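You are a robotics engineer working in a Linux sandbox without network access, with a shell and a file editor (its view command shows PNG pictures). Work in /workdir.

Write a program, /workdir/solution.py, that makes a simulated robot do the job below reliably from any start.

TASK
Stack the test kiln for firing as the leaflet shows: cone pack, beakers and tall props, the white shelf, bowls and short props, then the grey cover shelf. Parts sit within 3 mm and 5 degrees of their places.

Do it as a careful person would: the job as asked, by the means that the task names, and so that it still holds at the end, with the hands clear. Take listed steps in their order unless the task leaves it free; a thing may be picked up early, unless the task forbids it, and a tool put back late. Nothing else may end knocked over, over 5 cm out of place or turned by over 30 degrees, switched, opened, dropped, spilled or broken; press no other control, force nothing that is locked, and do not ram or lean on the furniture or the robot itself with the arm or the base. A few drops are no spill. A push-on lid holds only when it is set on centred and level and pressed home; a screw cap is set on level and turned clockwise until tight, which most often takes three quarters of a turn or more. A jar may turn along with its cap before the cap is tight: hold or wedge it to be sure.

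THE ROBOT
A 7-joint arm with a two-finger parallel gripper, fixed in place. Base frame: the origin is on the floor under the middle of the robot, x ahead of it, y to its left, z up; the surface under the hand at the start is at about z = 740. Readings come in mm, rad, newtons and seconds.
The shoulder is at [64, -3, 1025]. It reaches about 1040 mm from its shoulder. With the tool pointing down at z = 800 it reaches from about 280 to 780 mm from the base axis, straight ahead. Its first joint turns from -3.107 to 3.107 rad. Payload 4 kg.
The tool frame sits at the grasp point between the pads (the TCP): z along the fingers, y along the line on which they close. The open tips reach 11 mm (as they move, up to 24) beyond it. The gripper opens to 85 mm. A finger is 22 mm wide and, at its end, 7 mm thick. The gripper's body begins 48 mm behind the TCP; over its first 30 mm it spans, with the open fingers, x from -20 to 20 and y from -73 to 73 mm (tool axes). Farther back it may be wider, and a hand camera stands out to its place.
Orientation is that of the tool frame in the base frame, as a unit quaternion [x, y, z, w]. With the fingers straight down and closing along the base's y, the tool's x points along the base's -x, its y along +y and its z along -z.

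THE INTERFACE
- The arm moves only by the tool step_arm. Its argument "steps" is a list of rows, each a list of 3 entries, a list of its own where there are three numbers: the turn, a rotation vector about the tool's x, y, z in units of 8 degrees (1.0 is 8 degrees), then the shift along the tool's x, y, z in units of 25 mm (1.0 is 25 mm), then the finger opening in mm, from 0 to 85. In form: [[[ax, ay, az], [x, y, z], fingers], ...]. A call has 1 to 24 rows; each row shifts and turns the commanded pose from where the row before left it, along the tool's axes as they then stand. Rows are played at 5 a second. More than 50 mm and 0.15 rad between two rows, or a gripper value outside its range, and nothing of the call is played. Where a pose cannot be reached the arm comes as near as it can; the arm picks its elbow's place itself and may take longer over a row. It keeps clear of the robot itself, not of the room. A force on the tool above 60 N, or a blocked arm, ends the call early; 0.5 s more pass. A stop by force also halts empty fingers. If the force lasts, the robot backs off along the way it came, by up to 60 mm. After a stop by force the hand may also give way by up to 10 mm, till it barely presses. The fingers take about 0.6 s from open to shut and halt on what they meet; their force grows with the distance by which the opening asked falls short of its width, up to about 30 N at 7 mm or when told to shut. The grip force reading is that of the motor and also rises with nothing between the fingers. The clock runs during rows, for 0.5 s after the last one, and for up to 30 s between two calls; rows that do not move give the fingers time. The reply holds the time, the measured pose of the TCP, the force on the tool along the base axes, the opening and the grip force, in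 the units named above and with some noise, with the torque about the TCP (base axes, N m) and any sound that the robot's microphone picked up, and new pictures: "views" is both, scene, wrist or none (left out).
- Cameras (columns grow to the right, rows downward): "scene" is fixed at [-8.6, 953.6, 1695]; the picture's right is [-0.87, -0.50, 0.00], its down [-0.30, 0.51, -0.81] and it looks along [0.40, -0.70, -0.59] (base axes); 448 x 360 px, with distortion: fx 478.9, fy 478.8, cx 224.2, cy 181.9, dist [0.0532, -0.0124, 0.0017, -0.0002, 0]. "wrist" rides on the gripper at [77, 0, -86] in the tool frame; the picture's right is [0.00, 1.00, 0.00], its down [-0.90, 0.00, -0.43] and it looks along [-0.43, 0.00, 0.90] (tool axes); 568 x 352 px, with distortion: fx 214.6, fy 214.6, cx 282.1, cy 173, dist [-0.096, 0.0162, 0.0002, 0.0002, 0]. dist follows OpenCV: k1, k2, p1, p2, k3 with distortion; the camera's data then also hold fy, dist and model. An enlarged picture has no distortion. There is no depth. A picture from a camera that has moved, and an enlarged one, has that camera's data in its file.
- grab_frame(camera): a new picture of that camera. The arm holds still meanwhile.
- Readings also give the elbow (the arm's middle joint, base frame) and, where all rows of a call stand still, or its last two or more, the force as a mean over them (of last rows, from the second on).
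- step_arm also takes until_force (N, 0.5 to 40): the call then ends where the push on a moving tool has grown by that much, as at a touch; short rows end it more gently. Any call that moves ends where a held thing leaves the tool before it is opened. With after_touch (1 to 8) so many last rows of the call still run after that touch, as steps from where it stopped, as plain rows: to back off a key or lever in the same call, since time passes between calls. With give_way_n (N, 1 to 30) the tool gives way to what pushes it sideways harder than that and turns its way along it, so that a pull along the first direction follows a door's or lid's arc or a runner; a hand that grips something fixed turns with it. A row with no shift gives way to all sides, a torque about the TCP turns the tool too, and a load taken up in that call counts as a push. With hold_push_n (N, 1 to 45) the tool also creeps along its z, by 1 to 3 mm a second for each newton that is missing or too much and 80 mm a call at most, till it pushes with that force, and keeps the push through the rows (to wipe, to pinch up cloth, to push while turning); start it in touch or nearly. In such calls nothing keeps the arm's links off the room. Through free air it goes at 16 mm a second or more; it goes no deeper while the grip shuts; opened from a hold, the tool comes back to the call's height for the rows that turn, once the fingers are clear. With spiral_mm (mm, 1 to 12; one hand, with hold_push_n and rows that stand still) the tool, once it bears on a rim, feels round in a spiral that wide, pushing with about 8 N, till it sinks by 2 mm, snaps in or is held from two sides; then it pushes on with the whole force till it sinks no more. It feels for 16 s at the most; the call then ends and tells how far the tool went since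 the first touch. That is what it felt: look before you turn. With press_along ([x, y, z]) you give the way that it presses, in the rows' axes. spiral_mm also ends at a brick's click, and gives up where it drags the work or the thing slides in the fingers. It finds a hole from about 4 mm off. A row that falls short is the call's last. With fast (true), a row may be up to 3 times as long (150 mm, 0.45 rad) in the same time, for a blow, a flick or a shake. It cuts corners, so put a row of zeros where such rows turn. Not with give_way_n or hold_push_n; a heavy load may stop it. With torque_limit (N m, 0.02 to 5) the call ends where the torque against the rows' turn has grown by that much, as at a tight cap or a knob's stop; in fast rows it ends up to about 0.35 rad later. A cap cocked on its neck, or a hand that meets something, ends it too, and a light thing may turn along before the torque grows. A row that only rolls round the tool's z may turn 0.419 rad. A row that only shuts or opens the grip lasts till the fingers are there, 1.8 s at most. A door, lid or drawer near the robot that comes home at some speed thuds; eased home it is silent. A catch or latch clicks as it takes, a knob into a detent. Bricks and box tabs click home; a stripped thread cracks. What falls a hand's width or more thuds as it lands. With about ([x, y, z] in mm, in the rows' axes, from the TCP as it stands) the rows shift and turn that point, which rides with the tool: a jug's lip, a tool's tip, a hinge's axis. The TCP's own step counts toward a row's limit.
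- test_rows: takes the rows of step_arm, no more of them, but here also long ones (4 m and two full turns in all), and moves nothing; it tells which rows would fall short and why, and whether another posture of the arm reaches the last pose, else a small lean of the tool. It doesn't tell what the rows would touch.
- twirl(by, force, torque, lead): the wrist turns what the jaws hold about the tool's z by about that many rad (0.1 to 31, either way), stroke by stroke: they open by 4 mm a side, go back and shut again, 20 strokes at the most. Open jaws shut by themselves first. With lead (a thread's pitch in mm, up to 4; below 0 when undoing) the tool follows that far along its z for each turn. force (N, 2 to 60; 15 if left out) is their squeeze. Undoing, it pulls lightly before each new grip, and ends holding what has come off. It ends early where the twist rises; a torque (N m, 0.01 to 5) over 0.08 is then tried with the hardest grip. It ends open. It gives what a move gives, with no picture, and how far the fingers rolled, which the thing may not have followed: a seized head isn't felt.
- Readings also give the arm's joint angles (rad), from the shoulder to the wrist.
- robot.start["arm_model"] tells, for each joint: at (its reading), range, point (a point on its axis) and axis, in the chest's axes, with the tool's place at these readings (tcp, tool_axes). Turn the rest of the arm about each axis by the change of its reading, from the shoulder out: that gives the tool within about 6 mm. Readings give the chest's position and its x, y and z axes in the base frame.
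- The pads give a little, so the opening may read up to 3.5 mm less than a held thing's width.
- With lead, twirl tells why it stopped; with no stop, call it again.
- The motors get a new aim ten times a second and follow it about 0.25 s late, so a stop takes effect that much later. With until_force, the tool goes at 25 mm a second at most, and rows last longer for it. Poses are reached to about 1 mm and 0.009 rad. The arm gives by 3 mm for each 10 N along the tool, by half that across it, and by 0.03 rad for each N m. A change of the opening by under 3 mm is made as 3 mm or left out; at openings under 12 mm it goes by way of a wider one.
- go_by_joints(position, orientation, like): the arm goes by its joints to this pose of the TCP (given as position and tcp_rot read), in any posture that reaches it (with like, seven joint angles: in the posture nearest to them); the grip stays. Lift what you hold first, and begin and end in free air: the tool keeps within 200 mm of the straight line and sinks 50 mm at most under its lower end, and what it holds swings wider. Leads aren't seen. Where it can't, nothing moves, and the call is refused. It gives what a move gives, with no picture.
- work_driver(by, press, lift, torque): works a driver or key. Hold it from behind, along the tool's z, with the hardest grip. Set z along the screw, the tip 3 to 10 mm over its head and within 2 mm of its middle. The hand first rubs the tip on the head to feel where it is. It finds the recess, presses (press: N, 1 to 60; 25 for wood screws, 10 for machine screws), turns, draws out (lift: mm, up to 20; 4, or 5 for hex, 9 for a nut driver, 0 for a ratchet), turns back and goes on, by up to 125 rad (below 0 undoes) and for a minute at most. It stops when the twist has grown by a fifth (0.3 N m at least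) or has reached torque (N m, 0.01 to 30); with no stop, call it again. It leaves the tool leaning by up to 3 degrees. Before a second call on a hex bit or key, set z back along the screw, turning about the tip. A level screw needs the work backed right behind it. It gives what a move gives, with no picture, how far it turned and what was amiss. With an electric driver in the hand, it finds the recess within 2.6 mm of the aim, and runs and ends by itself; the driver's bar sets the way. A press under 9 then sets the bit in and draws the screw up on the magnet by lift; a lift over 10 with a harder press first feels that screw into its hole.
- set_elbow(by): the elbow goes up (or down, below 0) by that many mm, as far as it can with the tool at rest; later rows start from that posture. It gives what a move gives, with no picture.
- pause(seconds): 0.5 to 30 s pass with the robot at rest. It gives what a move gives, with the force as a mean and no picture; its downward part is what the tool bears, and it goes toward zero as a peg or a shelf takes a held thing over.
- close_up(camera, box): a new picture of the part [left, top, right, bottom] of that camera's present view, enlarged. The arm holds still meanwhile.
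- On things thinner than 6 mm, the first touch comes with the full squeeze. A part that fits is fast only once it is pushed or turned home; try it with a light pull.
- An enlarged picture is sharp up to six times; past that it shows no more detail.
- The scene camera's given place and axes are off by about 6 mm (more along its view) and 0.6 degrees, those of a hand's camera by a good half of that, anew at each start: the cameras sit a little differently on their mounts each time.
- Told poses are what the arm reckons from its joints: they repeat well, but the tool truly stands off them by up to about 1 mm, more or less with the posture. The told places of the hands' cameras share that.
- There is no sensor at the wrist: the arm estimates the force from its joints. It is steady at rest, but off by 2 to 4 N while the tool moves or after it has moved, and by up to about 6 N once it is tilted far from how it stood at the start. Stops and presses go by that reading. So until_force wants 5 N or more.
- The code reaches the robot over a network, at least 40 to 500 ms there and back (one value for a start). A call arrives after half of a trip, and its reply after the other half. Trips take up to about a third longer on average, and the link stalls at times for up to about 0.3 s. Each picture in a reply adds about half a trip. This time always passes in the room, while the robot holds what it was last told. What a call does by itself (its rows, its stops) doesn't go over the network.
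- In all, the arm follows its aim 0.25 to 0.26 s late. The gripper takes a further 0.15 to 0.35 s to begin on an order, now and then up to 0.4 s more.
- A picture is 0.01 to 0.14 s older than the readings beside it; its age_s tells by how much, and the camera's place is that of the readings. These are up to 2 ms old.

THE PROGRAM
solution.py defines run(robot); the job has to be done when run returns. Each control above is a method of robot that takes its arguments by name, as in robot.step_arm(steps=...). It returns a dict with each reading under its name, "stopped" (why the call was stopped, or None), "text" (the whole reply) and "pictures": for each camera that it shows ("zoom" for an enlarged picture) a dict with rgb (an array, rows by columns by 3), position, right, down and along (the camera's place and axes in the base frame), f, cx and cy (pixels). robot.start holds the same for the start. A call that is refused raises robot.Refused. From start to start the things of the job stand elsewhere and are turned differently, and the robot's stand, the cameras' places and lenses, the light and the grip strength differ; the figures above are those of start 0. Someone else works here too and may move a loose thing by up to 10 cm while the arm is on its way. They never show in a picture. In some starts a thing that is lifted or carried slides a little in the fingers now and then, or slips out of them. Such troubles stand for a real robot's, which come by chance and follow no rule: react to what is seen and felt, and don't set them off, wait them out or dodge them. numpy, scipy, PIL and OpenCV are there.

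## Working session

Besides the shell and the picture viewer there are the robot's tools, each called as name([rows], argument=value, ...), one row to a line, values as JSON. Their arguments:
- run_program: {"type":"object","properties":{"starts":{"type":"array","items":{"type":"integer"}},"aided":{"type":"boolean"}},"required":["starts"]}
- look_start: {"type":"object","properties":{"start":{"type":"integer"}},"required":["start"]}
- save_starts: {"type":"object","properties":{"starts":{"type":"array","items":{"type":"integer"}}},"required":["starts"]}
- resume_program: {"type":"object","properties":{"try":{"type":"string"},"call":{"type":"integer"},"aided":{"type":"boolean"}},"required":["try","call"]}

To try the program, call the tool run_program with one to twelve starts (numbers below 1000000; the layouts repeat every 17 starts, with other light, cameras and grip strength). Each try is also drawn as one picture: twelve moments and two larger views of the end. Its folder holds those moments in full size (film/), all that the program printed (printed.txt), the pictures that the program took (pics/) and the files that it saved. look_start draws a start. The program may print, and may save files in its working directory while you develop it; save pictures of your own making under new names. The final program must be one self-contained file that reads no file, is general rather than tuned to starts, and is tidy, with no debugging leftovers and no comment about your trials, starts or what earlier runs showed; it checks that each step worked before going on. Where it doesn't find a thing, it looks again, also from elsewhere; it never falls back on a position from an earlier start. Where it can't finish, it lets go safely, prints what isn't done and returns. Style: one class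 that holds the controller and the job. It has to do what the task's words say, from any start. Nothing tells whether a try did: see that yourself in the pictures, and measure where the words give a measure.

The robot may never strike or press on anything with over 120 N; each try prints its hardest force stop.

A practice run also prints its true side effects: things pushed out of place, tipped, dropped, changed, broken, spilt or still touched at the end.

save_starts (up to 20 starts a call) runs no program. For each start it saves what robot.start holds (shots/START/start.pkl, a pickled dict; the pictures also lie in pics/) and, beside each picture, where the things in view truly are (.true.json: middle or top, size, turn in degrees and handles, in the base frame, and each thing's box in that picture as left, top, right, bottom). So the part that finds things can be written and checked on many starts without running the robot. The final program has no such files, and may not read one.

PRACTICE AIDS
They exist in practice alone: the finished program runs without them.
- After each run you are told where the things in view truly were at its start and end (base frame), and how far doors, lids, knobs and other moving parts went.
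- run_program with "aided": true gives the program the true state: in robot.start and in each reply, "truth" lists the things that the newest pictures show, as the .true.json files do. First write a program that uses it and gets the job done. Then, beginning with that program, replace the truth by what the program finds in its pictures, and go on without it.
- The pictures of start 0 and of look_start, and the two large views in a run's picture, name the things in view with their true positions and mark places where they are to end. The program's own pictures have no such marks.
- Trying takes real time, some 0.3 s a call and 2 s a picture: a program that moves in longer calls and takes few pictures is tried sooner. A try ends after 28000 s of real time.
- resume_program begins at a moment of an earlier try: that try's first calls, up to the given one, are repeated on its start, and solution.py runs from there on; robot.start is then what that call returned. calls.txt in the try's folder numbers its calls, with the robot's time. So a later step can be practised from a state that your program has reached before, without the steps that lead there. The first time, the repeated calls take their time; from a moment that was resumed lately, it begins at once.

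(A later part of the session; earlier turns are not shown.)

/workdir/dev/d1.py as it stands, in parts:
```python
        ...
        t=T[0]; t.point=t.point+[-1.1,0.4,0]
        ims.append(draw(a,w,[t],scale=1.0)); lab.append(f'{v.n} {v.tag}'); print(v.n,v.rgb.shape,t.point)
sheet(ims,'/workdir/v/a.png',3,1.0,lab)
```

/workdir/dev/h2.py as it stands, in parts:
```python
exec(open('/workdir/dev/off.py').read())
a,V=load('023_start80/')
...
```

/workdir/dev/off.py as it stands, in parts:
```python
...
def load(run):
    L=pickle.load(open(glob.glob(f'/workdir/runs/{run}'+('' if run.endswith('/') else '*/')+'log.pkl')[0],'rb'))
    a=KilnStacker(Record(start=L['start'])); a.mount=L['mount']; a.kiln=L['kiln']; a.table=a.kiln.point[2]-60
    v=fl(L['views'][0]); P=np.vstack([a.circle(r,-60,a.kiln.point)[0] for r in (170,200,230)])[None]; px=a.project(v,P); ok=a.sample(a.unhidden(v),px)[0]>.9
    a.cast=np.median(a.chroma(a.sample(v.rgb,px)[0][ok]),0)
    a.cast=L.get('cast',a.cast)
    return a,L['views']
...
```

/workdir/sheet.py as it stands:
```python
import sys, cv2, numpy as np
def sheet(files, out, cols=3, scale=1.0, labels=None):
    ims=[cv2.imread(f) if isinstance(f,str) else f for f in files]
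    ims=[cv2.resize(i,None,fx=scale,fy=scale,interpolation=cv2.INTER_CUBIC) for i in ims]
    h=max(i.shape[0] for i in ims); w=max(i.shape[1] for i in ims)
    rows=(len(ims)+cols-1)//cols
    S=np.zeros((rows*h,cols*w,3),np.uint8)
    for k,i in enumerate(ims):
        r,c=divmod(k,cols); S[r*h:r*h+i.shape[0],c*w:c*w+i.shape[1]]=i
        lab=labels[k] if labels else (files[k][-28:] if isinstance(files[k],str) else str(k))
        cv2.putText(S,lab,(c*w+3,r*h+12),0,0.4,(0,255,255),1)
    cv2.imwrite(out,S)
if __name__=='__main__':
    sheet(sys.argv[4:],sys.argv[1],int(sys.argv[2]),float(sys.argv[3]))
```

run_program(starts=[90,91,92,93,94,95,96,97,98,99,100,101], aided=true)

```text
start 90: the program ran to its end; ended at 496 s after 252 calls; force stops 0; side effects: none; picture: runs/026_start90/film.png
truly, at the start (base frame, mm): tall kiln prop middle [550.0, -136.0, 777.0], turned 180.0 degrees; tall kiln prop middle [679.0, 110.0, 777.0], turned 173.0 degrees; tall kiln prop middle [537.0, 102.0, 777.0], turned -40.0 degrees; short kiln prop middle [574.0, -522.0, 765.0], turned 104.0 degrees; short kiln prop middle [836.0, -341.0, 765.0], turned -22.0 degrees; short kiln prop middle [532.0, -679.0, 765.0], turned -142.0 degrees; white kiln shelf middle [765.0, -15.0, 774.0], turned -90.0 degrees; grey cover shelf middle [765.0, -545.0, 771.0], turned -90.0 degrees; blue beaker middle [418.0, -28.0, 769.0], turned 106.0 degrees; small pink bowl middle [520.0, -460.0, 756.0], turned -4.0 degrees; green beaker middle [623.0, 19.0, 769.0], turned -126.0 degrees; small pink bowl middle [477.0, -204.0, 756.0], turned 34.0 degrees; yellow beaker middle [541.0, -57.0, 769.0], turned -85.0 degrees; small pink bowl middle [349.0, -337.0, 756.0],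 turned 101.0 degrees; cone pack middle [353.0, -477.0, 763.0], turned 109.0 degrees
truly, at the end (base frame, mm): tall kiln prop middle [717.0, -280.0, 837.0], turned -151.0 degrees; tall kiln prop middle [694.0, -29.0, 753.0], turned 6.0 degrees; tall kiln prop middle [537.0, 102.0, 777.0], turned -40.0 degrees; short kiln prop middle [574.0, -522.0, 765.0], turned 104.0 degrees; short kiln prop middle [335.0, -588.0, 765.0], turned -81.0 degrees; short kiln prop middle [532.0, -679.0, 765.0], turned -142.0 degrees; white kiln shelf middle [765.0, -15.0, 774.0], turned -90.0 degrees; grey cover shelf middle [765.0, -545.0, 771.0], turned -90.0 degrees; blue beaker middle [577.0, -279.0, 829.0], turned 77.0 degrees; small pink bowl middle [520.0, -460.0, 756.0], turned -4.0 degrees; green beaker middle [673.0, -335.0, 829.0], turned -155.0 degrees; small pink bowl middle [477.0, -204.0, 756.0], turned 34.0 degrees; yellow beaker middle [673.0, -224.0, 829.0], turned -45.0 degrees; small pink bowl middle [349.0, -337.0, 756.0], turned 101.0 degrees; cone pack middle [641.0, -279.0, 823.0], turned -90.0 degrees
Not finished: not found: tall prop. Not in place: tall prop, tall prop, white shelf, bowl, bowl, bowl, short prop, short prop, short prop, grey shelf.

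start 91: the program ran to its end; ended at 608 s after 332 calls; force stops 0; side effects: none; picture: runs/026_start91/film.png
truly, at the start (base frame, mm): tall kiln prop middle [824.0, 202.0, 777.0], turned -91.0 degrees; tall kiln prop middle [843.0, 135.0, 777.0], turned 107.0 degrees; tall kiln prop middle [640.0, 295.0, 777.0], turned -86.0 degrees; short kiln prop middle [455.0, -77.0, 765.0], turned -113.0 degrees; short kiln prop middle [669.0, -349.0, 765.0], turned -164.0 degrees; short kiln prop middle [507.0, -83.0, 765.0], turned 145.0 degrees; white kiln shelf middle [765.0, 335.0, 774.0], turned -90.0 degrees; grey cover shelf middle [722.0, -175.0, 771.0], turned -106.0 degrees; blue beaker middle [593.0, 376.0, 769.0], turned -175.0 degrees; small pink bowl middle [346.0, 15.0, 756.0], turned -20.0 degrees; green beaker middle [464.0, 99.0, 769.0], turned 87.0 degrees; small pink bowl middle [523.0, -391.0, 756.0], turned 49.0 degrees; yellow beaker middle [450.0, 253.0, 769.0], turned 8.0 degrees; small pink bowl middle [476.0, -152.0, 756.0], turned -4.0 degrees; cone pack middle [567.0, -231.0, 763.0], turned 29.0 degrees
truly, at the end (base frame, mm): tall kiln prop middle [716.0, 70.0, 837.0], turned 87.0 degrees; tall kiln prop middle [602.0, 136.0, 837.0], turned -88.0 degrees; short kiln prop middle [602.0, 136.0, 908.0], turned -93.0 degrees; short kiln prop middle [601.0, 5.0, 908.0], turned -148.0 degrees; short kiln prop middle [716.0, 70.0, 908.0], turned 163.0 degrees; white kiln shelf middle [640.0, 70.0, 879.0], turned -90.0 degrees; grey cover shelf middle [704.0, -32.0, 827.0], turned -123.0 degrees; blue beaker middle [577.0, 70.0, 829.0], turned 165.0 degrees; small pink bowl middle [572.0, 68.0, 899.0], turned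 -21.0 degrees; small pink bowl middle [649.0, 49.0, 900.0], turned 23.0 degrees; yellow beaker middle [671.0, 126.0, 829.0], turned -2.0 degrees; small pink bowl middle [675.0, 128.0, 899.0], turned 56.0 degrees; cone pack middle [641.0, 70.0, 823.0], turned -91.0 degrees
Not finished: not found: grey shelf. Not in place: bowl, grey shelf.

start 92: the program ran to its end; ended at 542 s after 325 calls; force stops 0; side effects: none; picture: runs/026_start92/film.png
truly, at the start (base frame, mm): tall kiln prop middle [624.0, -7.0, 777.0], turned 60.0 degrees; tall kiln prop middle [578.0, 49.0, 777.0], turned 129.0 degrees; tall kiln prop middle [809.0, -202.0, 777.0], turned 174.0 degrees; short kiln prop middle [507.0, -471.0, 765.0], turned -117.0 degrees; short kiln prop middle [674.0, -625.0, 765.0], turned -36.0 degrees; short kiln prop middle [504.0, -579.0, 765.0], turned -23.0 degrees; white kiln shelf middle [765.0, 85.0, 774.0], turned -90.0 degrees; grey cover shelf middle [734.0, -456.0, 771.0], turned -98.0 degrees; blue beaker middle [450.0, 48.0, 769.0], turned -28.0 degrees; small pink bowl middle [436.0, -175.0, 756.0], turned 166.0 degrees; green beaker middle [522.0, -23.0, 769.0], turned -169.0 degrees; small pink bowl middle [525.0, -344.0, 756.0], turned -7.0 degrees; yellow beaker middle [426.0, 164.0, 769.0], turned 12.0 degrees; small pink bowl middle [440.0, -449.0, 756.0], turned -114.0 degrees; cone pack middle [601.0, -322.0, 763.0], turned 179.0 degrees
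truly, at the end (base frame, mm): tall kiln prop middle [603.0, -114.0, 837.0], turned 80.0 degrees; tall kiln prop middle [603.0, -245.0, 837.0], turned 88.0 degrees; short kiln prop middle [603.0, -246.0, 908.0], turned -5.0 degrees; short kiln prop middle [603.0, -114.0, 908.0], turned 17.0 degrees; white kiln shelf middle [641.0, -180.0, 878.0], turned -90.0 degrees; grey cover shelf middle [642.0, -180.0, 934.0], turned -90.0 degrees; blue beaker middle [577.0, -180.0, 829.0], turned -57.0 degrees; small pink bowl middle [675.0, -238.0, 899.0], turned 66.0 degrees; green beaker middle [673.0, -236.0, 829.0], turned 171.0 degrees; small pink bowl middle [675.0, -121.0, 899.0], turned 62.0 degrees; yellow beaker middle [672.0, -125.0, 829.0], turned 2.0 degrees; small pink bowl middle [573.0, -180.0, 899.0], turned -78.0 degrees; cone pack middle [641.0, -180.0, 823.0], turned -90.0 degrees
The kiln is stacked.

start 93: the program ran to its end; ended at 540 s after 323 calls; force stops 0; side effects: none; picture: runs/026_start93/film.png
truly, at the start (base frame, mm): tall kiln prop middle [597.0, 220.0, 777.0], turned -171.0 degrees; tall kiln prop middle [476.0, -204.0, 777.0], turned -96.0 degrees; tall kiln prop middle [481.0, 102.0, 777.0], turned -7.0 degrees; short kiln prop middle [456.0, -47.0, 765.0], turned -165.0 degrees; short kiln prop middle [358.0, -337.0, 765.0], turned 170.0 degrees; short kiln prop middle [620.0, -389.0, 765.0], turned 123.0 degrees; white kiln shelf middle [740.0, 63.0, 774.0], turned -68.0 degrees; grey cover shelf middle [761.0, -425.0, 771.0], turned -92.0 degrees; blue beaker middle [402.0, 23.0, 769.0], turned 108.0 degrees; small pink bowl middle [561.0, -422.0, 756.0], turned 89.0 degrees; green beaker middle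 [478.0, 31.0, 769.0], turned 2.0 degrees; small pink bowl middle [640.0, -653.0, 756.0], turned 169.0 degrees; yellow beaker middle [499.0, 221.0, 769.0], turned 8.0 degrees; small pink bowl middle [545.0, -563.0, 756.0], turned -147.0 degrees; cone pack middle [474.0, -314.0, 763.0], turned -19.0 degrees
truly, at the end (base frame, mm): tall kiln prop middle [603.0, -246.0, 837.0], turned 144.0 degrees; tall kiln prop middle [602.0, -115.0, 837.0], turned -39.0 degrees; short kiln prop middle [603.0, -115.0, 908.0], turned -164.0 degrees; short kiln prop middle [603.0, -246.0, 908.0], turned -163.0 degrees; white kiln shelf middle [641.0, -180.0, 878.0], turned -90.0 degrees; grey cover shelf middle [641.0, -180.0, 934.0], turned -90.0 degrees; blue beaker middle [577.0, -179.0, 829.0], turned 88.0 degrees; small pink bowl middle [675.0, -121.0, 899.0], turned 98.0 degrees; green beaker middle [672.0, -235.0, 829.0], turned -57.0 degrees; small pink bowl middle [676.0, -239.0, 899.0], turned -177.0 degrees; yellow beaker middle [672.0, -124.0, 829.0], turned -12.0 degrees; small pink bowl middle [572.0, -181.0, 899.0], turned -117.0 degrees; cone pack middle [640.0, -179.0, 823.0], turned -90.0 degrees
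The kiln is stacked.

start 94: the program ran to its end; ended at 635 s after 353 calls; force stops 0; side effects: none; picture: runs/026_start94/film.png
truly, at the start (base frame, mm): tall kiln prop middle [705.0, 453.0, 777.0], turned 163.0 degrees; tall kiln prop middle [508.0, 357.0, 777.0], turned 43.0 degrees; tall kiln prop middle [458.0, 305.0, 777.0], turned -167.0 degrees; short kiln prop middle [478.0, 14.0, 765.0], turned 54.0 degrees; short kiln prop middle [555.0, -334.0, 765.0], turned 134.0 degrees; short kiln prop middle [444.0, -358.0, 765.0], turned -57.0 degrees; white kiln shelf middle [710.0, 254.0, 774.0], turned -108.0 degrees; grey cover shelf middle [760.0, -253.0, 771.0], turned -95.0 degrees; blue beaker middle [439.0, -82.0, 769.0], turned -65.0 degrees; small pink bowl middle [396.0, -187.0, 756.0], turned 137.0 degrees; green beaker middle [540.0, 261.0, 769.0], turned 93.0 degrees; small pink bowl middle [649.0, -452.0, 756.0], turned 173.0 degrees; yellow beaker middle [450.0, 209.0, 769.0], turned 134.0 degrees; small pink bowl middle [558.0, -168.0, 756.0], turned 127.0 degrees; cone pack middle [619.0, -285.0, 763.0], turned 70.0 degrees
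truly, at the end (base frame, mm): tall kiln prop middle [603.0, -46.0, 837.0], turned 102.0 degrees; short kiln prop middle [603.0, 86.0, 908.0], turned 174.0 degrees; short kiln prop middle [604.0, -46.0, 908.0], turned -180.0 degrees; white kiln shelf middle [641.0, 20.0, 878.0], turned -90.0 degrees; grey cover shelf middle [641.0, 20.0, 934.0], turned -90.0 degrees; blue beaker middle [576.0, 19.0, 829.0], turned -54.0 degrees; small pink bowl middle [573.0, 21.0, 899.0], turned 167.0 degrees; green beaker middle [672.0, -36.0, 829.0], turned 53.0 degrees; small pink bowl middle [675.0, -39.0, 899.0], turned -132.0 degrees; yellow beaker middle [673.0, 75.0, 829.0], turned 115.0 degrees; small pink bowl middle [675.0, 80.0, 899.0], turned 116.0 degrees
The kiln is stacked.

start 95: the program ran to its end; ended at 512 s after 284 calls; force stops 0; side effects: none; picture: runs/026_start95/film.png
truly, at the start (base frame, mm): tall kiln prop middle [589.0, 155.0, 777.0], turned 160.0 degrees; tall kiln prop middle [792.0, -214.0, 777.0], turned 33.0 degrees; tall kiln prop middle [587.0, -96.0, 777.0], turned -35.0 degrees; short kiln prop middle [497.0, -129.0, 765.0], turned -18.0 degrees; short kiln prop middle [664.0, -678.0, 765.0], turned 83.0 degrees; short kiln prop middle [348.0, -649.0, 765.0], turned 64.0 degrees; white kiln shelf middle [746.0, 42.0, 774.0], turned -97.0 degrees; grey cover shelf middle [712.0, -513.0, 771.0], turned -71.0 degrees; blue beaker middle [560.0, 12.0, 769.0], turned -109.0 degrees; small pink bowl middle [422.0, -360.0, 756.0], turned -101.0 degrees; green beaker middle [420.0, -64.0, 769.0], turned -59.0 degrees; small pink bowl middle [532.0, -490.0, 756.0], turned 2.0 degrees; yellow beaker middle [478.0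, 74.0, 769.0], turned -66.0 degrees; small pink bowl middle [501.0, -412.0, 756.0], turned 97.0 degrees; cone pack middle [492.0, -562.0, 763.0], turned 67.0 degrees; shelf rest middle [746.0, 42.0, 755.0], turned -97.0 degrees
truly, at the end (base frame, mm): tall kiln prop middle [603.0, -346.0, 837.0], turned 112.0 degrees; tall kiln prop middle [602.0, -214.0, 837.0], turned -46.0 degrees; short kiln prop middle [602.0, -215.0, 908.0], turned 93.0 degrees; short kiln prop middle [603.0, -347.0, 908.0], turned 105.0 degrees; white kiln shelf middle [641.0, -280.0, 878.0], turned -89.0 degrees; grey cover shelf middle [641.0, -281.0, 934.0], turned -90.0 degrees; blue beaker middle [576.0, -280.0, 829.0], turned -138.0 degrees; small pink bowl middle [572.0, -281.0, 899.0], turned -92.0 degrees; green beaker middle [672.0, -335.0, 829.0], turned -78.0 degrees; small pink bowl middle [676.0, -340.0, 899.0], turned 22.0 degrees; yellow beaker middle [673.0, -224.0, 829.0], turned -65.0 degrees; small pink bowl middle [674.0, -220.0, 899.0], turned 66.0 degrees; cone pack middle [640.0, -278.0, 823.0], turned -90.0 degrees
The kiln is stacked.

start 96: the program ran to its end; ended at 1972 s after 1159 calls; force stops 0; side effects: none; picture: runs/026_start96/film.png
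truly, at the start (base frame, mm): tall kiln prop middle [560.0, 121.0, 777.0], turned -151.0 degrees; tall kiln prop middle [405.0, 96.0, 777.0], turned -132.0 degrees; tall kiln prop middle [816.0, -91.0, 777.0], turned -46.0 degrees; short kiln prop middle [458.0, -115.0, 765.0], turned 145.0 degrees; short kiln prop middle [604.0, -417.0, 765.0], turned -55.0 degrees; short kiln prop middle [512.0, -340.0, 765.0], turned 128.0 degrees; white kiln shelf middle [744.0, 139.0, 774.0], turned -104.0 degrees; grey cover shelf middle [741.0, -429.0, 771.0], turned -96.0 degrees; blue beaker middle [570.0, 45.0, 769.0], turned -128.0 degrees; small pink bowl middle [463.0, -475.0, 756.0], turned 95.0 degrees; green beaker middle [432.0, -50.0, 769.0], turned -139.0 degrees; small pink bowl middle [455.0, -639.0, 756.0], turned -28.0 degrees; yellow beaker middle [495.0, 274.0, 769.0], turned -103.0 degrees; small pink bowl middle [622.0, -589.0, 756.0], turned 165.0 degrees; cone pack middle [398.0, -275.0, 763.0], turned -119.0 degrees
truly, at the end (base frame, mm): tall kiln prop middle [602.0, -246.0, 837.0], turned 178.0 degrees; short kiln prop middle [603.0, -245.0, 908.0], turned -45.0 degrees; short kiln prop middle [604.0, -114.0, 908.0], turned 159.0 degrees; white kiln shelf middle [641.0, -179.0, 878.0], turned -90.0 degrees; grey cover shelf middle [642.0, -179.0, 934.0], turned -90.0 degrees; blue beaker middle [576.0, -180.0, 829.0], turned -119.0 degrees; small pink bowl middle [676.0, -120.0, 899.0], turned 134.0 degrees; green beaker middle [673.0, -235.0, 829.0], turned -139.0 degrees; small pink bowl middle [675.0, -240.0, 899.0], turned -2.0 degrees; yellow beaker middle [672.0, -124.0, 829.0], turned -123.0 degrees; small pink bowl middle [572.0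, -180.0, 899.0], turned -165.0 degrees; cone pack middle [640.0, -180.0, 823.0], turned -90.0 degrees
The kiln is stacked.

start 97: the program ran to its end; ended at 584 s after 352 calls; force stops 0; side effects: none; picture: runs/026_start97/film.png
truly, at the start (base frame, mm): tall kiln prop middle [459.0, -88.0, 777.0], turned 136.0 degrees; tall kiln prop middle [513.0, 156.0, 777.0], turned 95.0 degrees; tall kiln prop middle [519.0, 329.0, 777.0], turned 83.0 degrees; short kiln prop middle [793.0, 33.0, 765.0], turned 10.0 degrees; short kiln prop middle [619.0, -272.0, 765.0], turned -27.0 degrees; short kiln prop middle [527.0, -226.0, 765.0], turned -30.0 degrees; white kiln shelf middle [757.0, 315.0, 774.0], turned -89.0 degrees; grey cover shelf middle [765.0, -245.0, 771.0], turned -90.0 degrees; blue beaker middle [394.0, -85.0, 769.0], turned -134.0 degrees; small pink bowl middle [619.0, -450.0, 756.0], turned -82.0 degrees; green beaker middle [437.0, 156.0, 769.0], turned 5.0 degrees; small pink bowl middle [580.0, -155.0, 756.0], turned -143.0 degrees; yellow beaker middle [471.0, 43.0, 769.0], turned -40.0 degrees; small pink bowl middle [405.0, -293.0, 756.0], turned 170.0 degrees; cone pack middle [595.0, -322.0, 763.0], turned -173.0 degrees
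truly, at the end (base frame, mm): tall kiln prop middle [602.0, 86.0, 837.0], turned 165.0 degrees; tall kiln prop middle [602.0, -46.0, 837.0], turned 33.0 degrees; short kiln prop middle [603.0, -47.0, 908.0], turned -63.0 degrees; short kiln prop middle [602.0, 85.0, 908.0], turned 6.0 degrees; white kiln shelf middle [640.0, 20.0, 878.0], turned -90.0 degrees; grey cover shelf middle [641.0, 19.0, 934.0], turned -90.0 degrees; blue beaker middle [577.0, 20.0, 829.0], turned -124.0 degrees; small pink bowl middle [675.0, -40.0, 899.0], turned -41.0 degrees; green beaker middle [673.0, -36.0, 829.0], turned -25.0 degrees; small pink bowl middle [676.0, 79.0, 899.0], turned -65.0 degrees; yellow beaker middle [673.0, 76.0, 829.0], turned -40.0 degrees; small pink bowl middle [573.0, 20.0, 899.0], turned -149.0 degrees
The kiln is stacked.

start 98: the program ran to its end; ended at 762 s after 392 calls; force stops 0; side effects: none; picture: runs/026_start98/film.png
truly, at the start (base frame, mm): tall kiln prop middle [606.0, 286.0, 777.0], turned 69.0 degrees; tall kiln prop middle [433.0, 261.0, 777.0], turned 168.0 degrees; tall kiln prop middle [604.0, 493.0, 777.0], turned -27.0 degrees; short kiln prop middle [428.0, -190.0, 765.0], turned -99.0 degrees; short kiln prop middle [790.0, 123.0, 765.0], turned 58.0 degrees; short kiln prop middle [531.0, -80.0, 765.0], turned -151.0 degrees; white kiln shelf middle [760.0, 398.0, 774.0], turned -86.0 degrees; grey cover shelf middle [741.0, -108.0, 771.0], turned -95.0 degrees; blue beaker middle [505.0, 345.0, 769.0], turned -92.0 degrees; small pink bowl middle [474.0, -65.0, 756.0], turned 0.0 degrees; green beaker middle [451.0, 61.0, 769.0], turned 97.0 degrees; small pink bowl middle [565.0,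 -387.0, 756.0], turned 118.0 degrees; yellow beaker middle [586.0, 347.0, 769.0], turned -168.0 degrees; small pink bowl middle [588.0, -234.0, 756.0], turned -162.0 degrees; cone pack middle [685.0, -281.0, 763.0], turned 68.0 degrees
truly, at the end (base frame, mm): tall kiln prop middle [716.0, 121.0, 837.0], turned -1.0 degrees; tall kiln prop middle [602.0, 185.0, 837.0], turned 169.0 degrees; tall kiln prop middle [602.0, 55.0, 837.0], turned -69.0 degrees; short kiln prop middle [715.0, 120.0, 908.0], turned -60.0 degrees; short kiln prop middle [601.0, 186.0, 908.0], turned 78.0 degrees; short kiln prop middle [601.0, 54.0, 908.0], turned 146.0 degrees; white kiln shelf middle [640.0, 120.0, 878.0], turned -90.0 degrees; grey cover shelf middle [639.0, 120.0, 934.0], turned -90.0 degrees; blue beaker middle [576.0, 120.0, 829.0], turned -123.0 degrees; small pink bowl middle [674.0, 180.0, 899.0], turned 10.0 degrees; green beaker middle [671.0, 65.0, 829.0], turned 77.0 degrees; small pink bowl middle [674.0, 61.0, 899.0], turned 168.0 degrees; yellow beaker middle [672.0, 176.0, 829.0], turned 140.0 degrees; small pink bowl middle [571.0, 120.0, 899.0], turned -123.0 degrees
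The kiln is stacked.

start 99: the program ran to its end; ended at 639 s after 337 calls; force stops 0; side effects: none; picture: runs/026_start99/film.png
truly, at the start (base frame, mm): tall kiln prop middle [477.0, 244.0, 777.0], turned 32.0 degrees; tall kiln prop middle [571.0, 396.0, 777.0], turned 122.0 degrees; tall kiln prop middle [758.0, 144.0, 777.0], turned -99.0 degrees; short kiln prop middle [461.0, -100.0, 765.0], turned -2.0 degrees; short kiln prop middle [810.0, -43.0, 765.0], turned 85.0 degrees; short kiln prop middle [577.0, -302.0, 765.0], turned -34.0 degrees; white kiln shelf middle [764.0, 299.0, 774.0], turned -91.0 degrees; grey cover shelf middle [765.0, -245.0, 771.0], turned -90.0 degrees; blue beaker middle [548.0, 258.0, 769.0], turned 25.0 degrees; small pink bowl middle [504.0, -180.0, 756.0], turned 107.0 degrees; green beaker middle [513.0, 448.0, 769.0], turned 86.0 degrees; small pink bowl middle [335.0, -206.0, 756.0], turned -89.0 degrees; yellow beaker middle [471.0, 161.0, 769.0], turned 157.0 degrees; small pink bowl middle [469.0, -399.0, 756.0], turned 145.0 degrees; cone pack middle [634.0, -360.0, 763.0], turned -62.0 degrees
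truly, at the end (base frame, mm): tall kiln prop middle [603.0, 86.0, 837.0], turned 21.0 degrees; tall kiln prop middle [603.0, -46.0, 837.0], turned 71.0 degrees; short kiln prop middle [603.0, 86.0, 908.0], turned 17.0 degrees; short kiln prop middle [602.0, -46.0, 908.0], turned -1.0 degrees; white kiln shelf middle [641.0, 20.0, 878.0], turned -90.0 degrees; grey cover shelf middle [641.0, 20.0, 934.0], turned -90.0 degrees; blue beaker middle [576.0, 20.0, 829.0], turned -5.0 degrees; small pink bowl middle [675.0, 79.0, 899.0], turned 127.0 degrees; green beaker middle [672.0, -36.0, 829.0], turned 65.0 degrees; small pink bowl middle [572.0, 19.0, 899.0], turned -48.0 degrees; yellow beaker middle [673.0, 76.0, 829.0], turned 127.0 degrees; small pink bowl middle [675.0, -39.0, 899.0], turned -49.0 degrees; cone pack middle [641.0, 21.0, 823.0], turned -90.0 degrees
The kiln is stacked.

start 100: the program ran to its end; ended at 555 s after 328 calls; force stops 0; side effects: none; picture: runs/026_start100/film.png
truly, at the start (base frame, mm): tall kiln prop middle [463.0, 215.0, 777.0], turned 2.0 degrees; tall kiln prop middle [412.0, -100.0, 777.0], turned -61.0 degrees; tall kiln prop middle [333.0, 27.0, 777.0], turned 148.0 degrees; short kiln prop middle [584.0, -338.0, 765.0], turned 102.0 degrees; short kiln prop middle [592.0, -393.0, 765.0], turned -160.0 degrees; short kiln prop middle [570.0, -488.0, 765.0], turned 44.0 degrees; white kiln shelf middle [765.0, 85.0, 774.0], turned -90.0 degrees; grey cover shelf middle [758.0, -396.0, 771.0], turned -95.0 degrees; blue beaker middle [599.0, 4.0, 769.0], turned -31.0 degrees; small pink bowl middle [794.0, -140.0, 756.0], turned -2.0 degrees; green beaker middle [561.0, 105.0, 769.0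], turned -44.0 degrees; small pink bowl middle [461.0, -248.0, 756.0], turned -47.0 degrees; yellow beaker middle [643.0, 265.0, 769.0], turned -68.0 degrees; small pink bowl middle [618.0, -581.0, 756.0], turned -163.0 degrees; cone pack middle [337.0, -429.0, 763.0], turned 173.0 degrees
truly, at the end (base frame, mm): tall kiln prop middle [602.0, -246.0, 837.0], turned -58.0 degrees; tall kiln prop middle [717.0, -180.0, 837.0], turned -51.0 degrees; tall kiln prop middle [603.0, -114.0, 837.0], turned 119.0 degrees; short kiln prop middle [603.0, -114.0, 908.0], turned -129.0 degrees; short kiln prop middle [604.0, -246.0, 908.0], turned 64.0 degrees; white kiln shelf middle [641.0, -180.0, 878.0], turned -90.0 degrees; grey cover shelf middle [641.0, -180.0, 934.0], turned -90.0 degrees; blue beaker middle [577.0, -181.0, 829.0], turned -29.0 degrees; small pink bowl middle [572.0, -181.0, 899.0], turned 16.0 degrees; green beaker middle [673.0, -236.0, 829.0], turned -74.0 degrees; small pink bowl middle [675.0, -121.0, 899.0], turned -37.0 degrees; yellow beaker middle [672.0, -125.0, 829.0], turned -79.0 degrees; small pink bowl middle [674.0, -240.0, 899.0], turned -132.0 degrees; cone pack middle [640.0, -180.0, 823.0], turned -90.0 degrees
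The kiln is stacked.

start 101: the program ran to its end; ended at 633 s after 327 calls; force stops 0; side effects: none; picture: runs/026_start101/film.png
truly, at the start (base frame, mm): tall kiln prop middle [578.0, -98.0, 777.0], turned -26.0 degrees; tall kiln prop middle [797.0, 106.0, 777.0], turned 52.0 degrees; tall kiln prop middle [534.0, 568.0, 777.0], turned -148.0 degrees; short kiln prop middle [656.0, -275.0, 765.0], turned 75.0 degrees; short kiln prop middle [413.0, 44.0, 765.0], turned 151.0 degrees; short kiln prop middle [577.0, -249.0, 765.0], turned -84.0 degrees; white kiln shelf middle [706.0, 449.0, 774.0], turned -56.0 degrees; grey cover shelf middle [743.0, -117.0, 771.0], turned -92.0 degrees; blue beaker middle [508.0, 445.0, 769.0], turned -50.0 degrees; small pink bowl middle [360.0, -38.0, 756.0], turned -2.0 degrees; green beaker middle [414.0, 228.0, 769.0], turned 2.0 degrees; small pink bowl middle [490.0, -97.0, 756.0], turned 139.0 degrees; yellow beaker middle [428.0, 346.0, 769.0], turned -107.0 degrees; small pink bowl middle [472.0, -202.0, 756.0], turned -107.0 degrees; cone pack middle [684.0, -377.0, 763.0], turned 71.0 degrees; shelf rest middle [743.0, -117.0, 755.0], turned -92.0 degrees
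truly, at the end (base frame, mm): tall kiln prop middle [603.0, 186.0, 837.0], turned 14.0 degrees; tall kiln prop middle [716.0, 121.0, 837.0], turned 52.0 degrees; short kiln prop middle [602.0, 53.0, 908.0], turned 106.0 degrees; short kiln prop middle [716.0, 120.0, 908.0], turned 153.0 degrees; short kiln prop middle [602.0, 185.0, 908.0], turned -33.0 degrees; white kiln shelf middle [641.0, 120.0, 878.0], turned -90.0 degrees; grey cover shelf middle [715.0, -62.0, 791.0], turned -91.0 degrees; blue beaker middle [577.0, 120.0, 829.0], turned -80.0 degrees; small pink bowl middle [572.0, 119.0, 899.0], turned 19.0 degrees; green beaker middle [673.0, 65.0, 829.0], turned -38.0 degrees; small pink bowl middle [675.0, 179.0, 899.0], turned 148.0 degrees; yellow beaker middle [672.0, 176.0, 829.0], turned -126.0 degrees; small pink bowl middle [675.0, 60.0, 899.0], turned -65.0 degrees; cone pack middle [640.0, 120.0, 823.0], turned -90.0 degrees
Not finished: not found: grey shelf. Not in place: grey shelf.
```

```bash
cd /workdir; for s in 90 91 92 93 94 95 96 97 98 99 100 101; do echo "== $s"; grep -h "DROP\|left the tool" runs/026_start$s/log.txt | cut -c1-180; grep -c CARRY runs/026_start$s/log.txt; done; grep -v "admit False" runs/026_start90/log.txt | grep -v "update survey" | tail -32 | cut -c1-190
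```

```text
== 90
DROPS at {7}
   DROPPED tall prop [646.3, -113.5, 960.6]
   CALL 186 step_arm 365.7 stopped in row 5: the held thing left the tool; the commanded pose is now the measured one [] [610.2, -30.8, 850.6] [-0.232, 0.782, -0.351, 1.398, 0.332,
9
== 91
DROPS at {14}
   DROPPED grey shelf [676.9, 36.1, 990.6]
15
== 92
DROPS at {10}
   DROPPED bowl [571.0, -180.5, 961.6]
18
== 93
DROPS at {11}
   DROPPED bowl [669.7, -236.7, 945.5]
18
== 94
DROPS at {14}
   DROPPED short prop [526.1, -253.6, 994.3]
19
== 95
DROPS at {14}
16
== 96
DROPS at {10}
   DROPPED bowl [603.3, -441.6, 963.4]
61
== 97
DROPS at {14}
   DROPPED short prop [590.0, 13.7, 1004.5]
19
== 98
DROPS at {14}
   DROPPED short prop [531.8, -80.4, 946.6]
20
== 99
DROPS at {10}
   DROPPED bowl [675.2, -40.4, 962.1]
18
== 100
DROPS at {7}
18
== 101
DROPS at {14}
   DROPPED grey shelf [724.3, 1.4, 989.6]
15
  105 update carry blue beaker like 0.92/1.0 moved [0.2 0.5 0. ] turned [0. 0. 0.] | fit-true [-1.  -1.5 -0. ] tilt 0 yaw 77.0
105 t=213.9 CARRY yellow beaker [541.6 -57.7 740. ] tilt 0 yaw 0 -> [ 671.7 -225.5  800. ] tilt 0
  108 update approach yellow beaker like 0.95/1.0 moved [-1.5 -1.   0. ] turned [0. 0. 0.] | fit-true [-0.9 -1.7 -0. ] tilt 0 yaw -85.0
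  113 shut w=45.1 hand [-30.3   0.    5. ] F=[-0.2, 0.0, 1.5]
  117 held measure_held yellow beaker like 0.84/0.0 moved [-1.2 -1.4 -0.2] turned [ 0.   0.2 -0. ] | fit-true [-0.9 -1.5 -1. ] tilt 0 yaw -45.0
  118 down off [ 0.3 -0.1 -0.5] F=[-2.0, 1.4, 0.8] hand [ 9.8 -0.2  5.2] J3=-0.396
  121 update carry yellow beaker like 0.89/1.0 moved [ 1.1 -0.   0. ] turned [0. 0. 0.] | fit-true [-0.2 -1.5 -0. ] tilt 0 yaw -45.0
121 t=241.5 CARRY green beaker [623.8  18.2 740. ] tilt 0 yaw 0 -> [ 671.8 -336.3  800. ] tilt 0
  124 update approach green beaker like 0.90/1.0 moved [-1.5 -0.3  0. ] turned [0. 0. 0.] | fit-true [-0.7 -1.1 -0. ] tilt 0 yaw -126.0
  127 shut w=45.1 hand [-0.2 -0.1  5. ] F=[-1.2, 0.5, 1.0]
  131 held measure_held green beaker like 0.88/0.0 moved [-0.2 -1.   0.1] turned [ 0.2  0.  -0.1] | fit-true [-1.3 -0.8 -0.7] tilt 1 yaw -155.0
  133 down off [ 0.1 -0.3 -0.1] F=[-2.3, -0.1, 0.5] hand [-30.2  -0.4   5.2] J3=-0.208
  136 update carry green beaker like 0.90/1.0 moved [ 0.8 -0.1  0. ] turned [0. 0. 0.] | fit-true [-0.4 -1.4 -0. ] tilt 0 yaw -155.0
136 t=267.6 CARRY tall prop [ 550.  -136.6  740. ] tilt 0 yaw 0 -> [ 715.8 -280.9  800. ] tilt 0
  139 update approach tall prop like 0.95/1.0 moved [-0.5  0.1  0. ] turned [0. 0. 0.] | fit-true [-0.5 -0.5 -0. ] tilt 0 yaw 180.0
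  142 shut w=25.3 hand [-39.9   0.1   5.1] F=[-1.6, 0.3, 2.1]
  146 held measure_held tall prop like 0.77/0.0 moved [-0.7 -0.9 -0.2] turned [-0.1  0.2 -0. ] | fit-true [-1.3 -0.8 -0. ] tilt 1 yaw -151.0
  147 down off [ 0.4 -0.3 -0.3] F=[-1.0, 1.1, 1.8] hand [-9.9  0.   5.5] J3=-0.262
  150 update carry tall prop like 0.80/0.9 moved [ 0.4 -0.1  0. ] turned [0. 0. 0.] | fit-true [-0.8 -1.  -0. ] tilt 0 yaw -151.0
150 t=291.9 CARRY tall prop [678.2 109.9 740. ] tilt 0 yaw 0 -> [ 601.7 -215.1  800. ] tilt 0
  153 update approach tall prop like 0.87/1.0 moved [-0.4 -1.4  0. ] turned [0. 0. 0.] | fit-true [-1.2 -1.5 -0. ] tilt 0 yaw 173.0
  156 shut w=26.0 hand [10.1  0.2 -0.1] F=[-0.8, 1.2, 0.7]
   CALL 158 step_arm 309.0  ['heard: thud'] [646.2, -114.0, 960.8] [-0.318, 0.771, -0.281, 1.011, 0.197, 1.377, -0.093] 38.1 [-1.5, 0.5, 0.4]
   DROPPED tall prop [646.3, -113.5, 960.6]
  174 admit True tall prop [652.2 -64.9 753. ] tilt 90 yaw 93 like 0.95/3.0
  178 update inspect tall prop like 0.91/2.0 moved [-0.1 -0.2  1.9] turned [-2.6 -0.8 -0.2] | fit-true [-0.4 -0.2  1.3] tilt 90 yaw -178.0
178 t=350.2 CARRY tall prop [652.1 -65.1 755. ] tilt 93 yaw 92 -> [458.6 -71.9 753. ] tilt 90
  181 update approach tall prop like 0.92/0.6 moved [ 1.8 -0.3  0. ] turned [ 0. -0.  2.] | fit-true [ 0.1 -0.6  1.3] tilt 90 yaw -178.0
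  184 shut w=74.8 hand [ 4.6 -2.3  0.6] F=[-0.4, -0.2, -0.5]
   CALL 186 step_arm 365.7 stopped in row 5: the held thing left the tool; the commanded pose is now the measured one [] [610.2, -30.8, 850.6] [-0.232, 0.782, -0.351, 1.398, 0.332, 1.011, -0
   POSTURE 252 go_by_joints [-0.4, 0.372, 0.185, 0.969, -0.073, 1.805, 0.056]
real 412 cpu 68 kiln [ 639.8 -280.9  800. ]
```

```bash
cd /workdir; grep "CARRY\|DROP\|left the\|neighbour\|covered" runs/026_start96/log.txt | cut -c1-170
```

```text
DROPS at {10}
34 t=73.7 CARRY cone pack [ 397.4 -274.4  740.1] tilt 0 yaw -119 -> [ 639.1 -179.4  800.1] tilt 0
48 t=94.9 CARRY blue beaker [569.9  44.8 740.1] tilt 0 yaw 0 -> [ 575.1 -179.4  800.1] tilt 0
62 t=116.0 CARRY yellow beaker [494.8 274.  740.1] tilt 0 yaw 0 -> [ 671.2 -124.1  800.1] tilt 0
76 t=139.3 CARRY green beaker [431.1 -49.2 740.1] tilt 0 yaw 0 -> [ 671.  -234.9  800.1] tilt 0
90 t=161.6 CARRY tall prop [815.1 -91.5 740.1] tilt 0 yaw 0 -> [ 715.1 -179.5  800.1] tilt 0
104 t=181.7 CARRY tall prop [559.8 121.5 740.1] tilt 0 yaw 0 -> [ 601.2 -113.6  800.1] tilt 0
118 t=202.7 CARRY tall prop [404.   96.4 740.1] tilt 0 yaw 0 -> [ 601.  -245.2  800.1] tilt 0
139 t=237.3 CARRY white shelf [743.5 138.3 770.1] tilt 0 yaw 106 -> [ 639.1 -179.4  874.1] tilt 0
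153 t=259.8 CARRY bowl [ 462.6 -473.4  740.1] tilt 0 yaw 0 -> [ 673.6 -119.8  883.1] tilt 0
167 t=282.9 CARRY bowl [ 620.3 -587.1  740.1] tilt 0 yaw 0 -> [ 570.7 -179.2  883.1] tilt 0
181 t=306.2 CARRY bowl [ 454.2 -636.6  740.1] tilt 0 yaw 0 -> [ 673.6 -238.6  883.1] tilt 0
   DROPPED bowl [603.3, -441.6, 963.4]
209 t=350.4 CARRY bowl [ 588.7 -598.3  740.1] tilt 0 yaw 0 -> [ 673.6 -238.6  883.1] tilt 0
221 t=367.2 CARRY bowl [ 571.1 -603.2  761. ] tilt 87 yaw 12 -> [ 416.8 -532.5  761.4] tilt 87
253 t=416.9 CARRY bowl [ 434.4 -543.4  762.4] tilt 89 yaw 145 -> [ 432.8 -532.5  740.1] tilt 0
296 t=493.0 CARRY bowl [ 420.2 -536.6  740.1] tilt 0 yaw 0 -> [ 673.6 -238.6  883.1] tilt 0
308 t=509.3 CARRY bowl [ 404.  -545.1  758.5] tilt 86 yaw 29 -> [ 385.  -563.   740.1] tilt 0
320 t=530.3 CARRY bowl [ 404.4 -544.6  759.2] tilt 88 yaw 29 -> [ 385.  -563.   740.1] tilt 0
332 t=551.6 CARRY bowl [ 403.9 -544.7  758.4] tilt 86 yaw 28 -> [ 385.  -563.   740.1] tilt 0
344 t=573.2 CARRY bowl [ 403.9 -544.5  757.7] tilt 85 yaw 29 -> [ 385.  -563.   740.1] tilt 0
356 t=594.5 CARRY bowl [ 404.2 -544.2  758.8] tilt 86 yaw 27 -> [ 385.  -563.   740.1] tilt 0
368 t=615.8 CARRY bowl [ 404.3 -544.7  758.3] tilt 87 yaw 29 -> [ 385.  -563.   740.1] tilt 0
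380 t=637.3 CARRY bowl [ 404.  -544.6  758.1] tilt 85 yaw 28 -> [ 385.  -563.   740.1] tilt 0
392 t=658.6 CARRY bowl [ 405.2 -545.6  759.4] tilt 85 yaw 32 -> [ 385.  -563.   740.1] tilt 0
404 t=680.2 CARRY bowl [ 404.6 -545.   759.1] tilt 86 yaw 28 -> [ 385.  -563.   740.1] tilt 0
416 t=701.8 CARRY bowl [ 432.8 -544.6  761.4] tilt 84 yaw 143 -> [ 432.8 -532.5  740.1] tilt 0
459 t=775.7 CARRY bowl [ 421.9 -537.3  740.1] tilt 0 yaw 0 -> [ 673.6 -238.6  883.1] tilt 0
471 t=792.2 CARRY bowl [ 406.8 -546.2  758.1] tilt 86 yaw 30 -> [ 385.  -563.   740.1] tilt 0
483 t=814.0 CARRY bowl [ 406.4 -545.7  758.5] tilt 86 yaw 29 -> [ 385.  -563.   740.1] tilt 0
495 t=835.5 CARRY bowl [ 406.1 -545.3  758.2] tilt 86 yaw 29 -> [ 385.  -563.   740.1] tilt 0
507 t=857.0 CARRY bowl [ 406.5 -545.5  758.3] tilt 87 yaw 29 -> [ 385.  -563.   740.1] tilt 0
519 t=878.6 CARRY bowl [ 436.7 -546.5  761.8] tilt 90 yaw 146 -> [ 432.8 -532.5  740.1] tilt 0
562 t=953.7 CARRY bowl [ 421.5 -540.5  740.1] tilt 0 yaw 0 -> [ 673.6 -238.6  883.1] tilt 0
574 t=970.1 CARRY bowl [ 406.6 -549.6  759.1] tilt 84 yaw 32 -> [ 385.  -563.   740.1] tilt 0
586 t=991.8 CARRY bowl [ 406.2 -549.5  757.7] tilt 86 yaw 31 -> [ 385.  -563.   740.1] tilt 0
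598 t=1013.5 CARRY bowl [ 405.1 -548.4  758. ] tilt 87 yaw 29 -> [ 385.  -563.   740.1] tilt 0
610 t=1035.1 CARRY bowl [ 405.2 -545.4  760.5] tilt 85 yaw 17 -> [ 385.  -563.   740.1] tilt 0
622 t=1055.9 CARRY bowl [ 435.3 -550.1  761.3] tilt 89 yaw 144 -> [ 432.8 -532.5  740.1] tilt 0
668 t=1133.5 CARRY bowl [ 421.1 -543.3  740.1] tilt 0 yaw 0 -> [ 673.6 -238.6  883.1] tilt 0
680 t=1150.2 CARRY bowl [ 433.6 -551.6  761.4] tilt 84 yaw 142 -> [ 432.8 -532.5  740.1] tilt 0
731 t=1231.9 CARRY bowl [ 404.9 -549.7  760.1] tilt 86 yaw 12 -> [ 385.  -563.   740.1] tilt 0
743 t=1252.1 CARRY bowl [ 407.  -555.5  759. ] tilt 87 yaw 31 -> [ 385.  -563.   740.1] tilt 0
755 t=1273.7 CARRY bowl [ 407.  -555.8  758.6] tilt 85 yaw 32 -> [ 385.  -563.   740.1] tilt 0
767 t=1295.4 CARRY bowl [ 407.5 -555.8  758.5] tilt 85 yaw 33 -> [ 385.  -563.   740.1] tilt 0
779 t=1317.3 CARRY bowl [ 407.3 -556.   758.6] tilt 85 yaw 33 -> [ 385.  -563.   740.1] tilt 0
791 t=1339.2 CARRY bowl [ 407.7 -556.1  758.5] tilt 85 yaw 34 -> [ 385.  -563.   740.1] tilt 0
803 t=1361.1 CARRY bowl [ 435.3 -554.5  761.4] tilt 84 yaw 144 -> [ 432.8 -532.5  740.1] tilt 0
846 t=1436.6 CARRY bowl [ 443.4 -544.9  757.9] tilt 87 yaw -177 -> [ 432.8 -532.5  740.1] tilt 0
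860 t=1461.1 CARRY bowl [ 412.4 -557.8  758.2] tilt 84 yaw 41 -> [ 385.  -563.   740.1] tilt 0
872 t=1483.4 CARRY bowl [ 437.3 -554.9  761.6] tilt 85 yaw 142 -> [ 432.8 -532.5  740.1] tilt 0
914 t=1556.8 CARRY bowl [ 444.5 -552.1  760.3] tilt 90 yaw 158 -> [ 432.8 -532.5  740.1] tilt 0
928 t=1580.6 CARRY bowl [ 444.4 -552.1  761.3] tilt 89 yaw 158 -> [ 432.8 -532.5  740.1] tilt 0
974 t=1659.5 CARRY bowl [ 411.  -550.9  759.9] tilt 85 yaw 18 -> [ 432.8 -532.5  740.1] tilt 0
986 t=1680.4 CARRY bowl [ 414.5 -556.8  757.9] tilt 88 yaw 39 -> [ 385.  -563.   740.1] tilt 0
998 t=1702.6 CARRY bowl [ 442.4 -557.   760.9] tilt 87 yaw 141 -> [ 432.8 -532.5  740.1] tilt 0
1041 t=1782.4 CARRY bowl [ 415.  -555.9  760.2] tilt 86 yaw 22 -> [ 432.8 -532.5  740.1] tilt 0
1053 t=1803.6 CARRY bowl [ 447.7 -555.6  759.5] tilt 84 yaw 158 -> [ 432.8 -532.5  740.1] tilt 0
1074 t=1838.7 CARRY bowl [ 436.8 -525.8  740.1] tilt 0 yaw 40 -> [ 673.6 -238.6  883.1] tilt 0
1089 t=1860.6 CARRY short prop [ 457.1 -114.5  740.1] tilt 0 yaw 0 -> [ 715.6 -178.9  883.1] tilt 0
1103 t=1882.5 CARRY short prop [ 510.5 -339.3  740.1] tilt 0 yaw 0 -> [ 601.5 -113.2  883.1] tilt 0
1117 t=1903.6 CARRY short prop [ 603.  -416.9  740.1] tilt 0 yaw 0 -> [ 601.6 -244.9  883.1] tilt 0
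1137 t=1935.3 CARRY grey shelf [ 739.5 -428.7  770.1] tilt 0 yaw -6 -> [ 640.1 -179.2  933.1] tilt 0
```

```bash
cd /workdir; grep -v "update survey\|update search" runs/026_start96/log.txt | awk '$1>=186 && $1<=335' | grep -v "admit False" | cut -c1-190
```

```text
  187 shut w=43.9 hand [-60.1   0.1   9.9] F=[-0.7, 0.4, 1.4]
  205 admit True bowl [ 587.8 -597.   740.1] tilt 0 yaw 0 like 0.90/3.0
  209 update inspect bowl like 0.62/2.0 moved [ 1.  -1.2  0. ] turned [0. 0. 0.] | fit-true [-2.3  3.7 -4.9] tilt 60 yaw 103.0
209 t=350.4 CARRY bowl [ 588.7 -598.3  740.1] tilt 0 yaw 0 -> [ 673.6 -238.6  883.1] tilt 0
  212 update approach bowl like 0.56/1.0 moved [ 2.  -0.5  0. ] turned [0. 0. 0.] | fit-true [-0.2  3.2 -4.9] tilt 60 yaw 103.0
  217 admit True bowl [ 571.  -604.2  761.4] tilt 87 yaw 16 like 0.89/2.0
  221 update inspect bowl like 0.78/2.0 moved [ 0.1  1.  -0.4] turned [-4.6 -0.8 -3.8] | fit-true [-4.3  2.2  0.8] tilt 60 yaw 103.0
221 t=367.2 CARRY bowl [ 571.1 -603.2  761. ] tilt 87 yaw 12 -> [ 416.8 -532.5  761.4] tilt 87
  224 update approach bowl like 0.76/1.0 moved [ 1.4 -0.5  0. ] turned [-0.  -0.   2.4] | fit-true [-3.1  2.4  0.8] tilt 60 yaw 103.0
  227 shut w=48.8 hand [ 14.  -14.9  10.5] F=[0.7, -0.3, 2.0]
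  231 held measure_held bowl like 0.62/0.0 moved [-0.7 -0.6 -1.4] turned [-0.5 -2.3 -0.2] | fit-true [-3.3  2.6  1.1] tilt 46 yaw 90.0
  234 down off [-0.1 -0.2  0.8] F=[1.8, -0.8, 4.3] hand [0.1 0.3 8.3] J3=-0.33
  237 update carry bowl like 0.28/1.0 moved [0.3 0.  0. ] turned [-0.  -0.  -1.1] | fit-true [11.1  3.2  1.3] tilt 62 yaw 59.0
  249 admit True bowl [ 433.  -544.3  761.4] tilt 87 yaw 139 like 0.88/2.3
  253 update inspect bowl like 0.76/2.0 moved [1.4 0.9 1. ] turned [-2.5 -1.2  6.2] | fit-true [-0.7  1.8  1.6] tilt 62 yaw 59.0
253 t=416.9 CARRY bowl [ 434.4 -543.4  762.4] tilt 89 yaw 145 -> [ 432.8 -532.5  740.1] tilt 0
  256 update approach bowl like 0.61/0.9 moved [0.8 1.4 0. ] turned [-0.   0.   4.6] | fit-true [-0.6  2.2  1.6] tilt 62 yaw 59.0
  259 shut w=48.8 hand [-30.7  18.7  44.5] F=[0.7, -1.2, 0.2]
  265 held measure_held bowl like 0.42/0.0 moved [0.9 1.  0.3] turned [ 1.4 -1.5  0.1] | fit-true [-0.1 -2.9  2.2] tilt 31 yaw -1.0
  268 down off [ 1.2 -0.8  6.8] F=[-1.8, 2.7, 23.0] hand [-139.9    0.4  -45.3] J3=0.443
  270 held measure_held bowl like 0.44/0.0 moved [-1.4 -1.  -0.6] turned [-1.7  2.3  0. ] | fit-true [-0.7 -3.3  0.3] tilt 31 yaw -1.0
  271 down off [-0.8 -0.8  6.8] F=[-1.0, -1.1, 0.7] hand [-139.8    0.1  -45.1] J3=0.435
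  273 held measure_held bowl like 0.41/0.0 moved [-0.8 -0.7  0.1] turned [-1.1  1.1  0. ] | fit-true [-0.1 -3.8  1.6] tilt 31 yaw 0.0
  274 down off [0.9 0.2 7.1] F=[-1.3, -0.2, 2.1] hand [-139.9    0.3  -45.4] J3=0.417
  292 admit True bowl [ 419.7 -536.5  740.1] tilt 0 yaw 0 like 0.88/2.4
  296 update inspect bowl like 0.66/2.0 moved [ 0.5 -0.1  0. ] turned [0. 0. 0.] | fit-true [-1.8  1.4 -4.9] tilt 62 yaw 59.0
296 t=493.0 CARRY bowl [ 420.2 -536.6  740.1] tilt 0 yaw 0 -> [ 673.6 -238.6  883.1] tilt 0
  299 update approach bowl like 0.54/1.0 moved [-0.1 -3.5  0. ] turned [0. 0. 0.] | fit-true [-1.9 -2.1 -4.9] tilt 62 yaw 59.0
  304 admit True bowl [ 403.9 -544.8  761.4] tilt 87 yaw 30 like 0.86/2.0
  308 update inspect bowl like 0.75/2.0 moved [ 0.1 -0.2 -2.9] turned [ 5.7  1.7 -0.8] | fit-true [-4.   0.7 -1.3] tilt 62 yaw 59.0
308 t=509.3 CARRY bowl [ 404.  -545.1  758.5] tilt 86 yaw 29 -> [ 385.  -563.   740.1] tilt 0
  311 update approach bowl like 0.44/1.0 moved [-3.6  0.1  0. ] turned [ 0.  -0.  -4.4] | fit-true [-7.1 -0.3 -1.3] tilt 62 yaw 59.0
  316 admit True bowl [ 404.4 -544.6  761.4] tilt 87 yaw 29 like 0.86/2.0
  320 update inspect bowl like 0.76/2.0 moved [-0.   0.  -2.2] turned [-6.1 -2.4 -0.2] | fit-true [-3.7  1.2 -1.2] tilt 62 yaw 59.0
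320 t=530.3 CARRY bowl [ 404.4 -544.6  759.2] tilt 88 yaw 29 -> [ 385.  -563.   740.1] tilt 0
  323 update approach bowl like 0.51/1.0 moved [-8.8 -2.2  0. ] turned [  0.   0. -10.] | fit-true [-11.3  -3.6  -1.2] tilt 62 yaw 59.0
  328 admit True bowl [ 404.2 -544.3  761.4] tilt 87 yaw 28 like 0.87/2.0
  332 update inspect bowl like 0.76/2.0 moved [-0.3 -0.4 -3. ] turned [1.7 0.2 0.4] | fit-true [-4.1  0.9 -1.5] tilt 62 yaw 59.0
332 t=551.6 CARRY bowl [ 403.9 -544.7  758.4] tilt 86 yaw 28 -> [ 385.  -563.   740.1] tilt 0
  335 update approach bowl like 0.45/1.0 moved [-2.8 -2.3  0. ] turned [-0.   0.  -1.8] | fit-true [-6.7 -1.8 -1.5] tilt 62 yaw 59.0
```

```bash
cd /workdir; python3 - <<'E'
exec(open('/workdir/dev/off.py').read())
a,V=load('026_start96/')
W=[v for v in V if v.tag in('inspect','approach','carry','measure_held') and 204<v.n<325][:20]
ims=[]
for v in W:
    i=cv2.resize(v.rgb[...,::-1],(300,200)).copy(); cv2.putText(i,f'{v.n} {v.tag}',(4,14),0,.5,(255,255,255),1); ims.append(i)
while len(ims)%4: ims.append(ims[0]*0)
cv2.imwrite('v/a.png',np.vstack([np.hstack(ims[k:k+4]) for k in range(0,len(ims),4)]))
E
```

```text
(no output)
```

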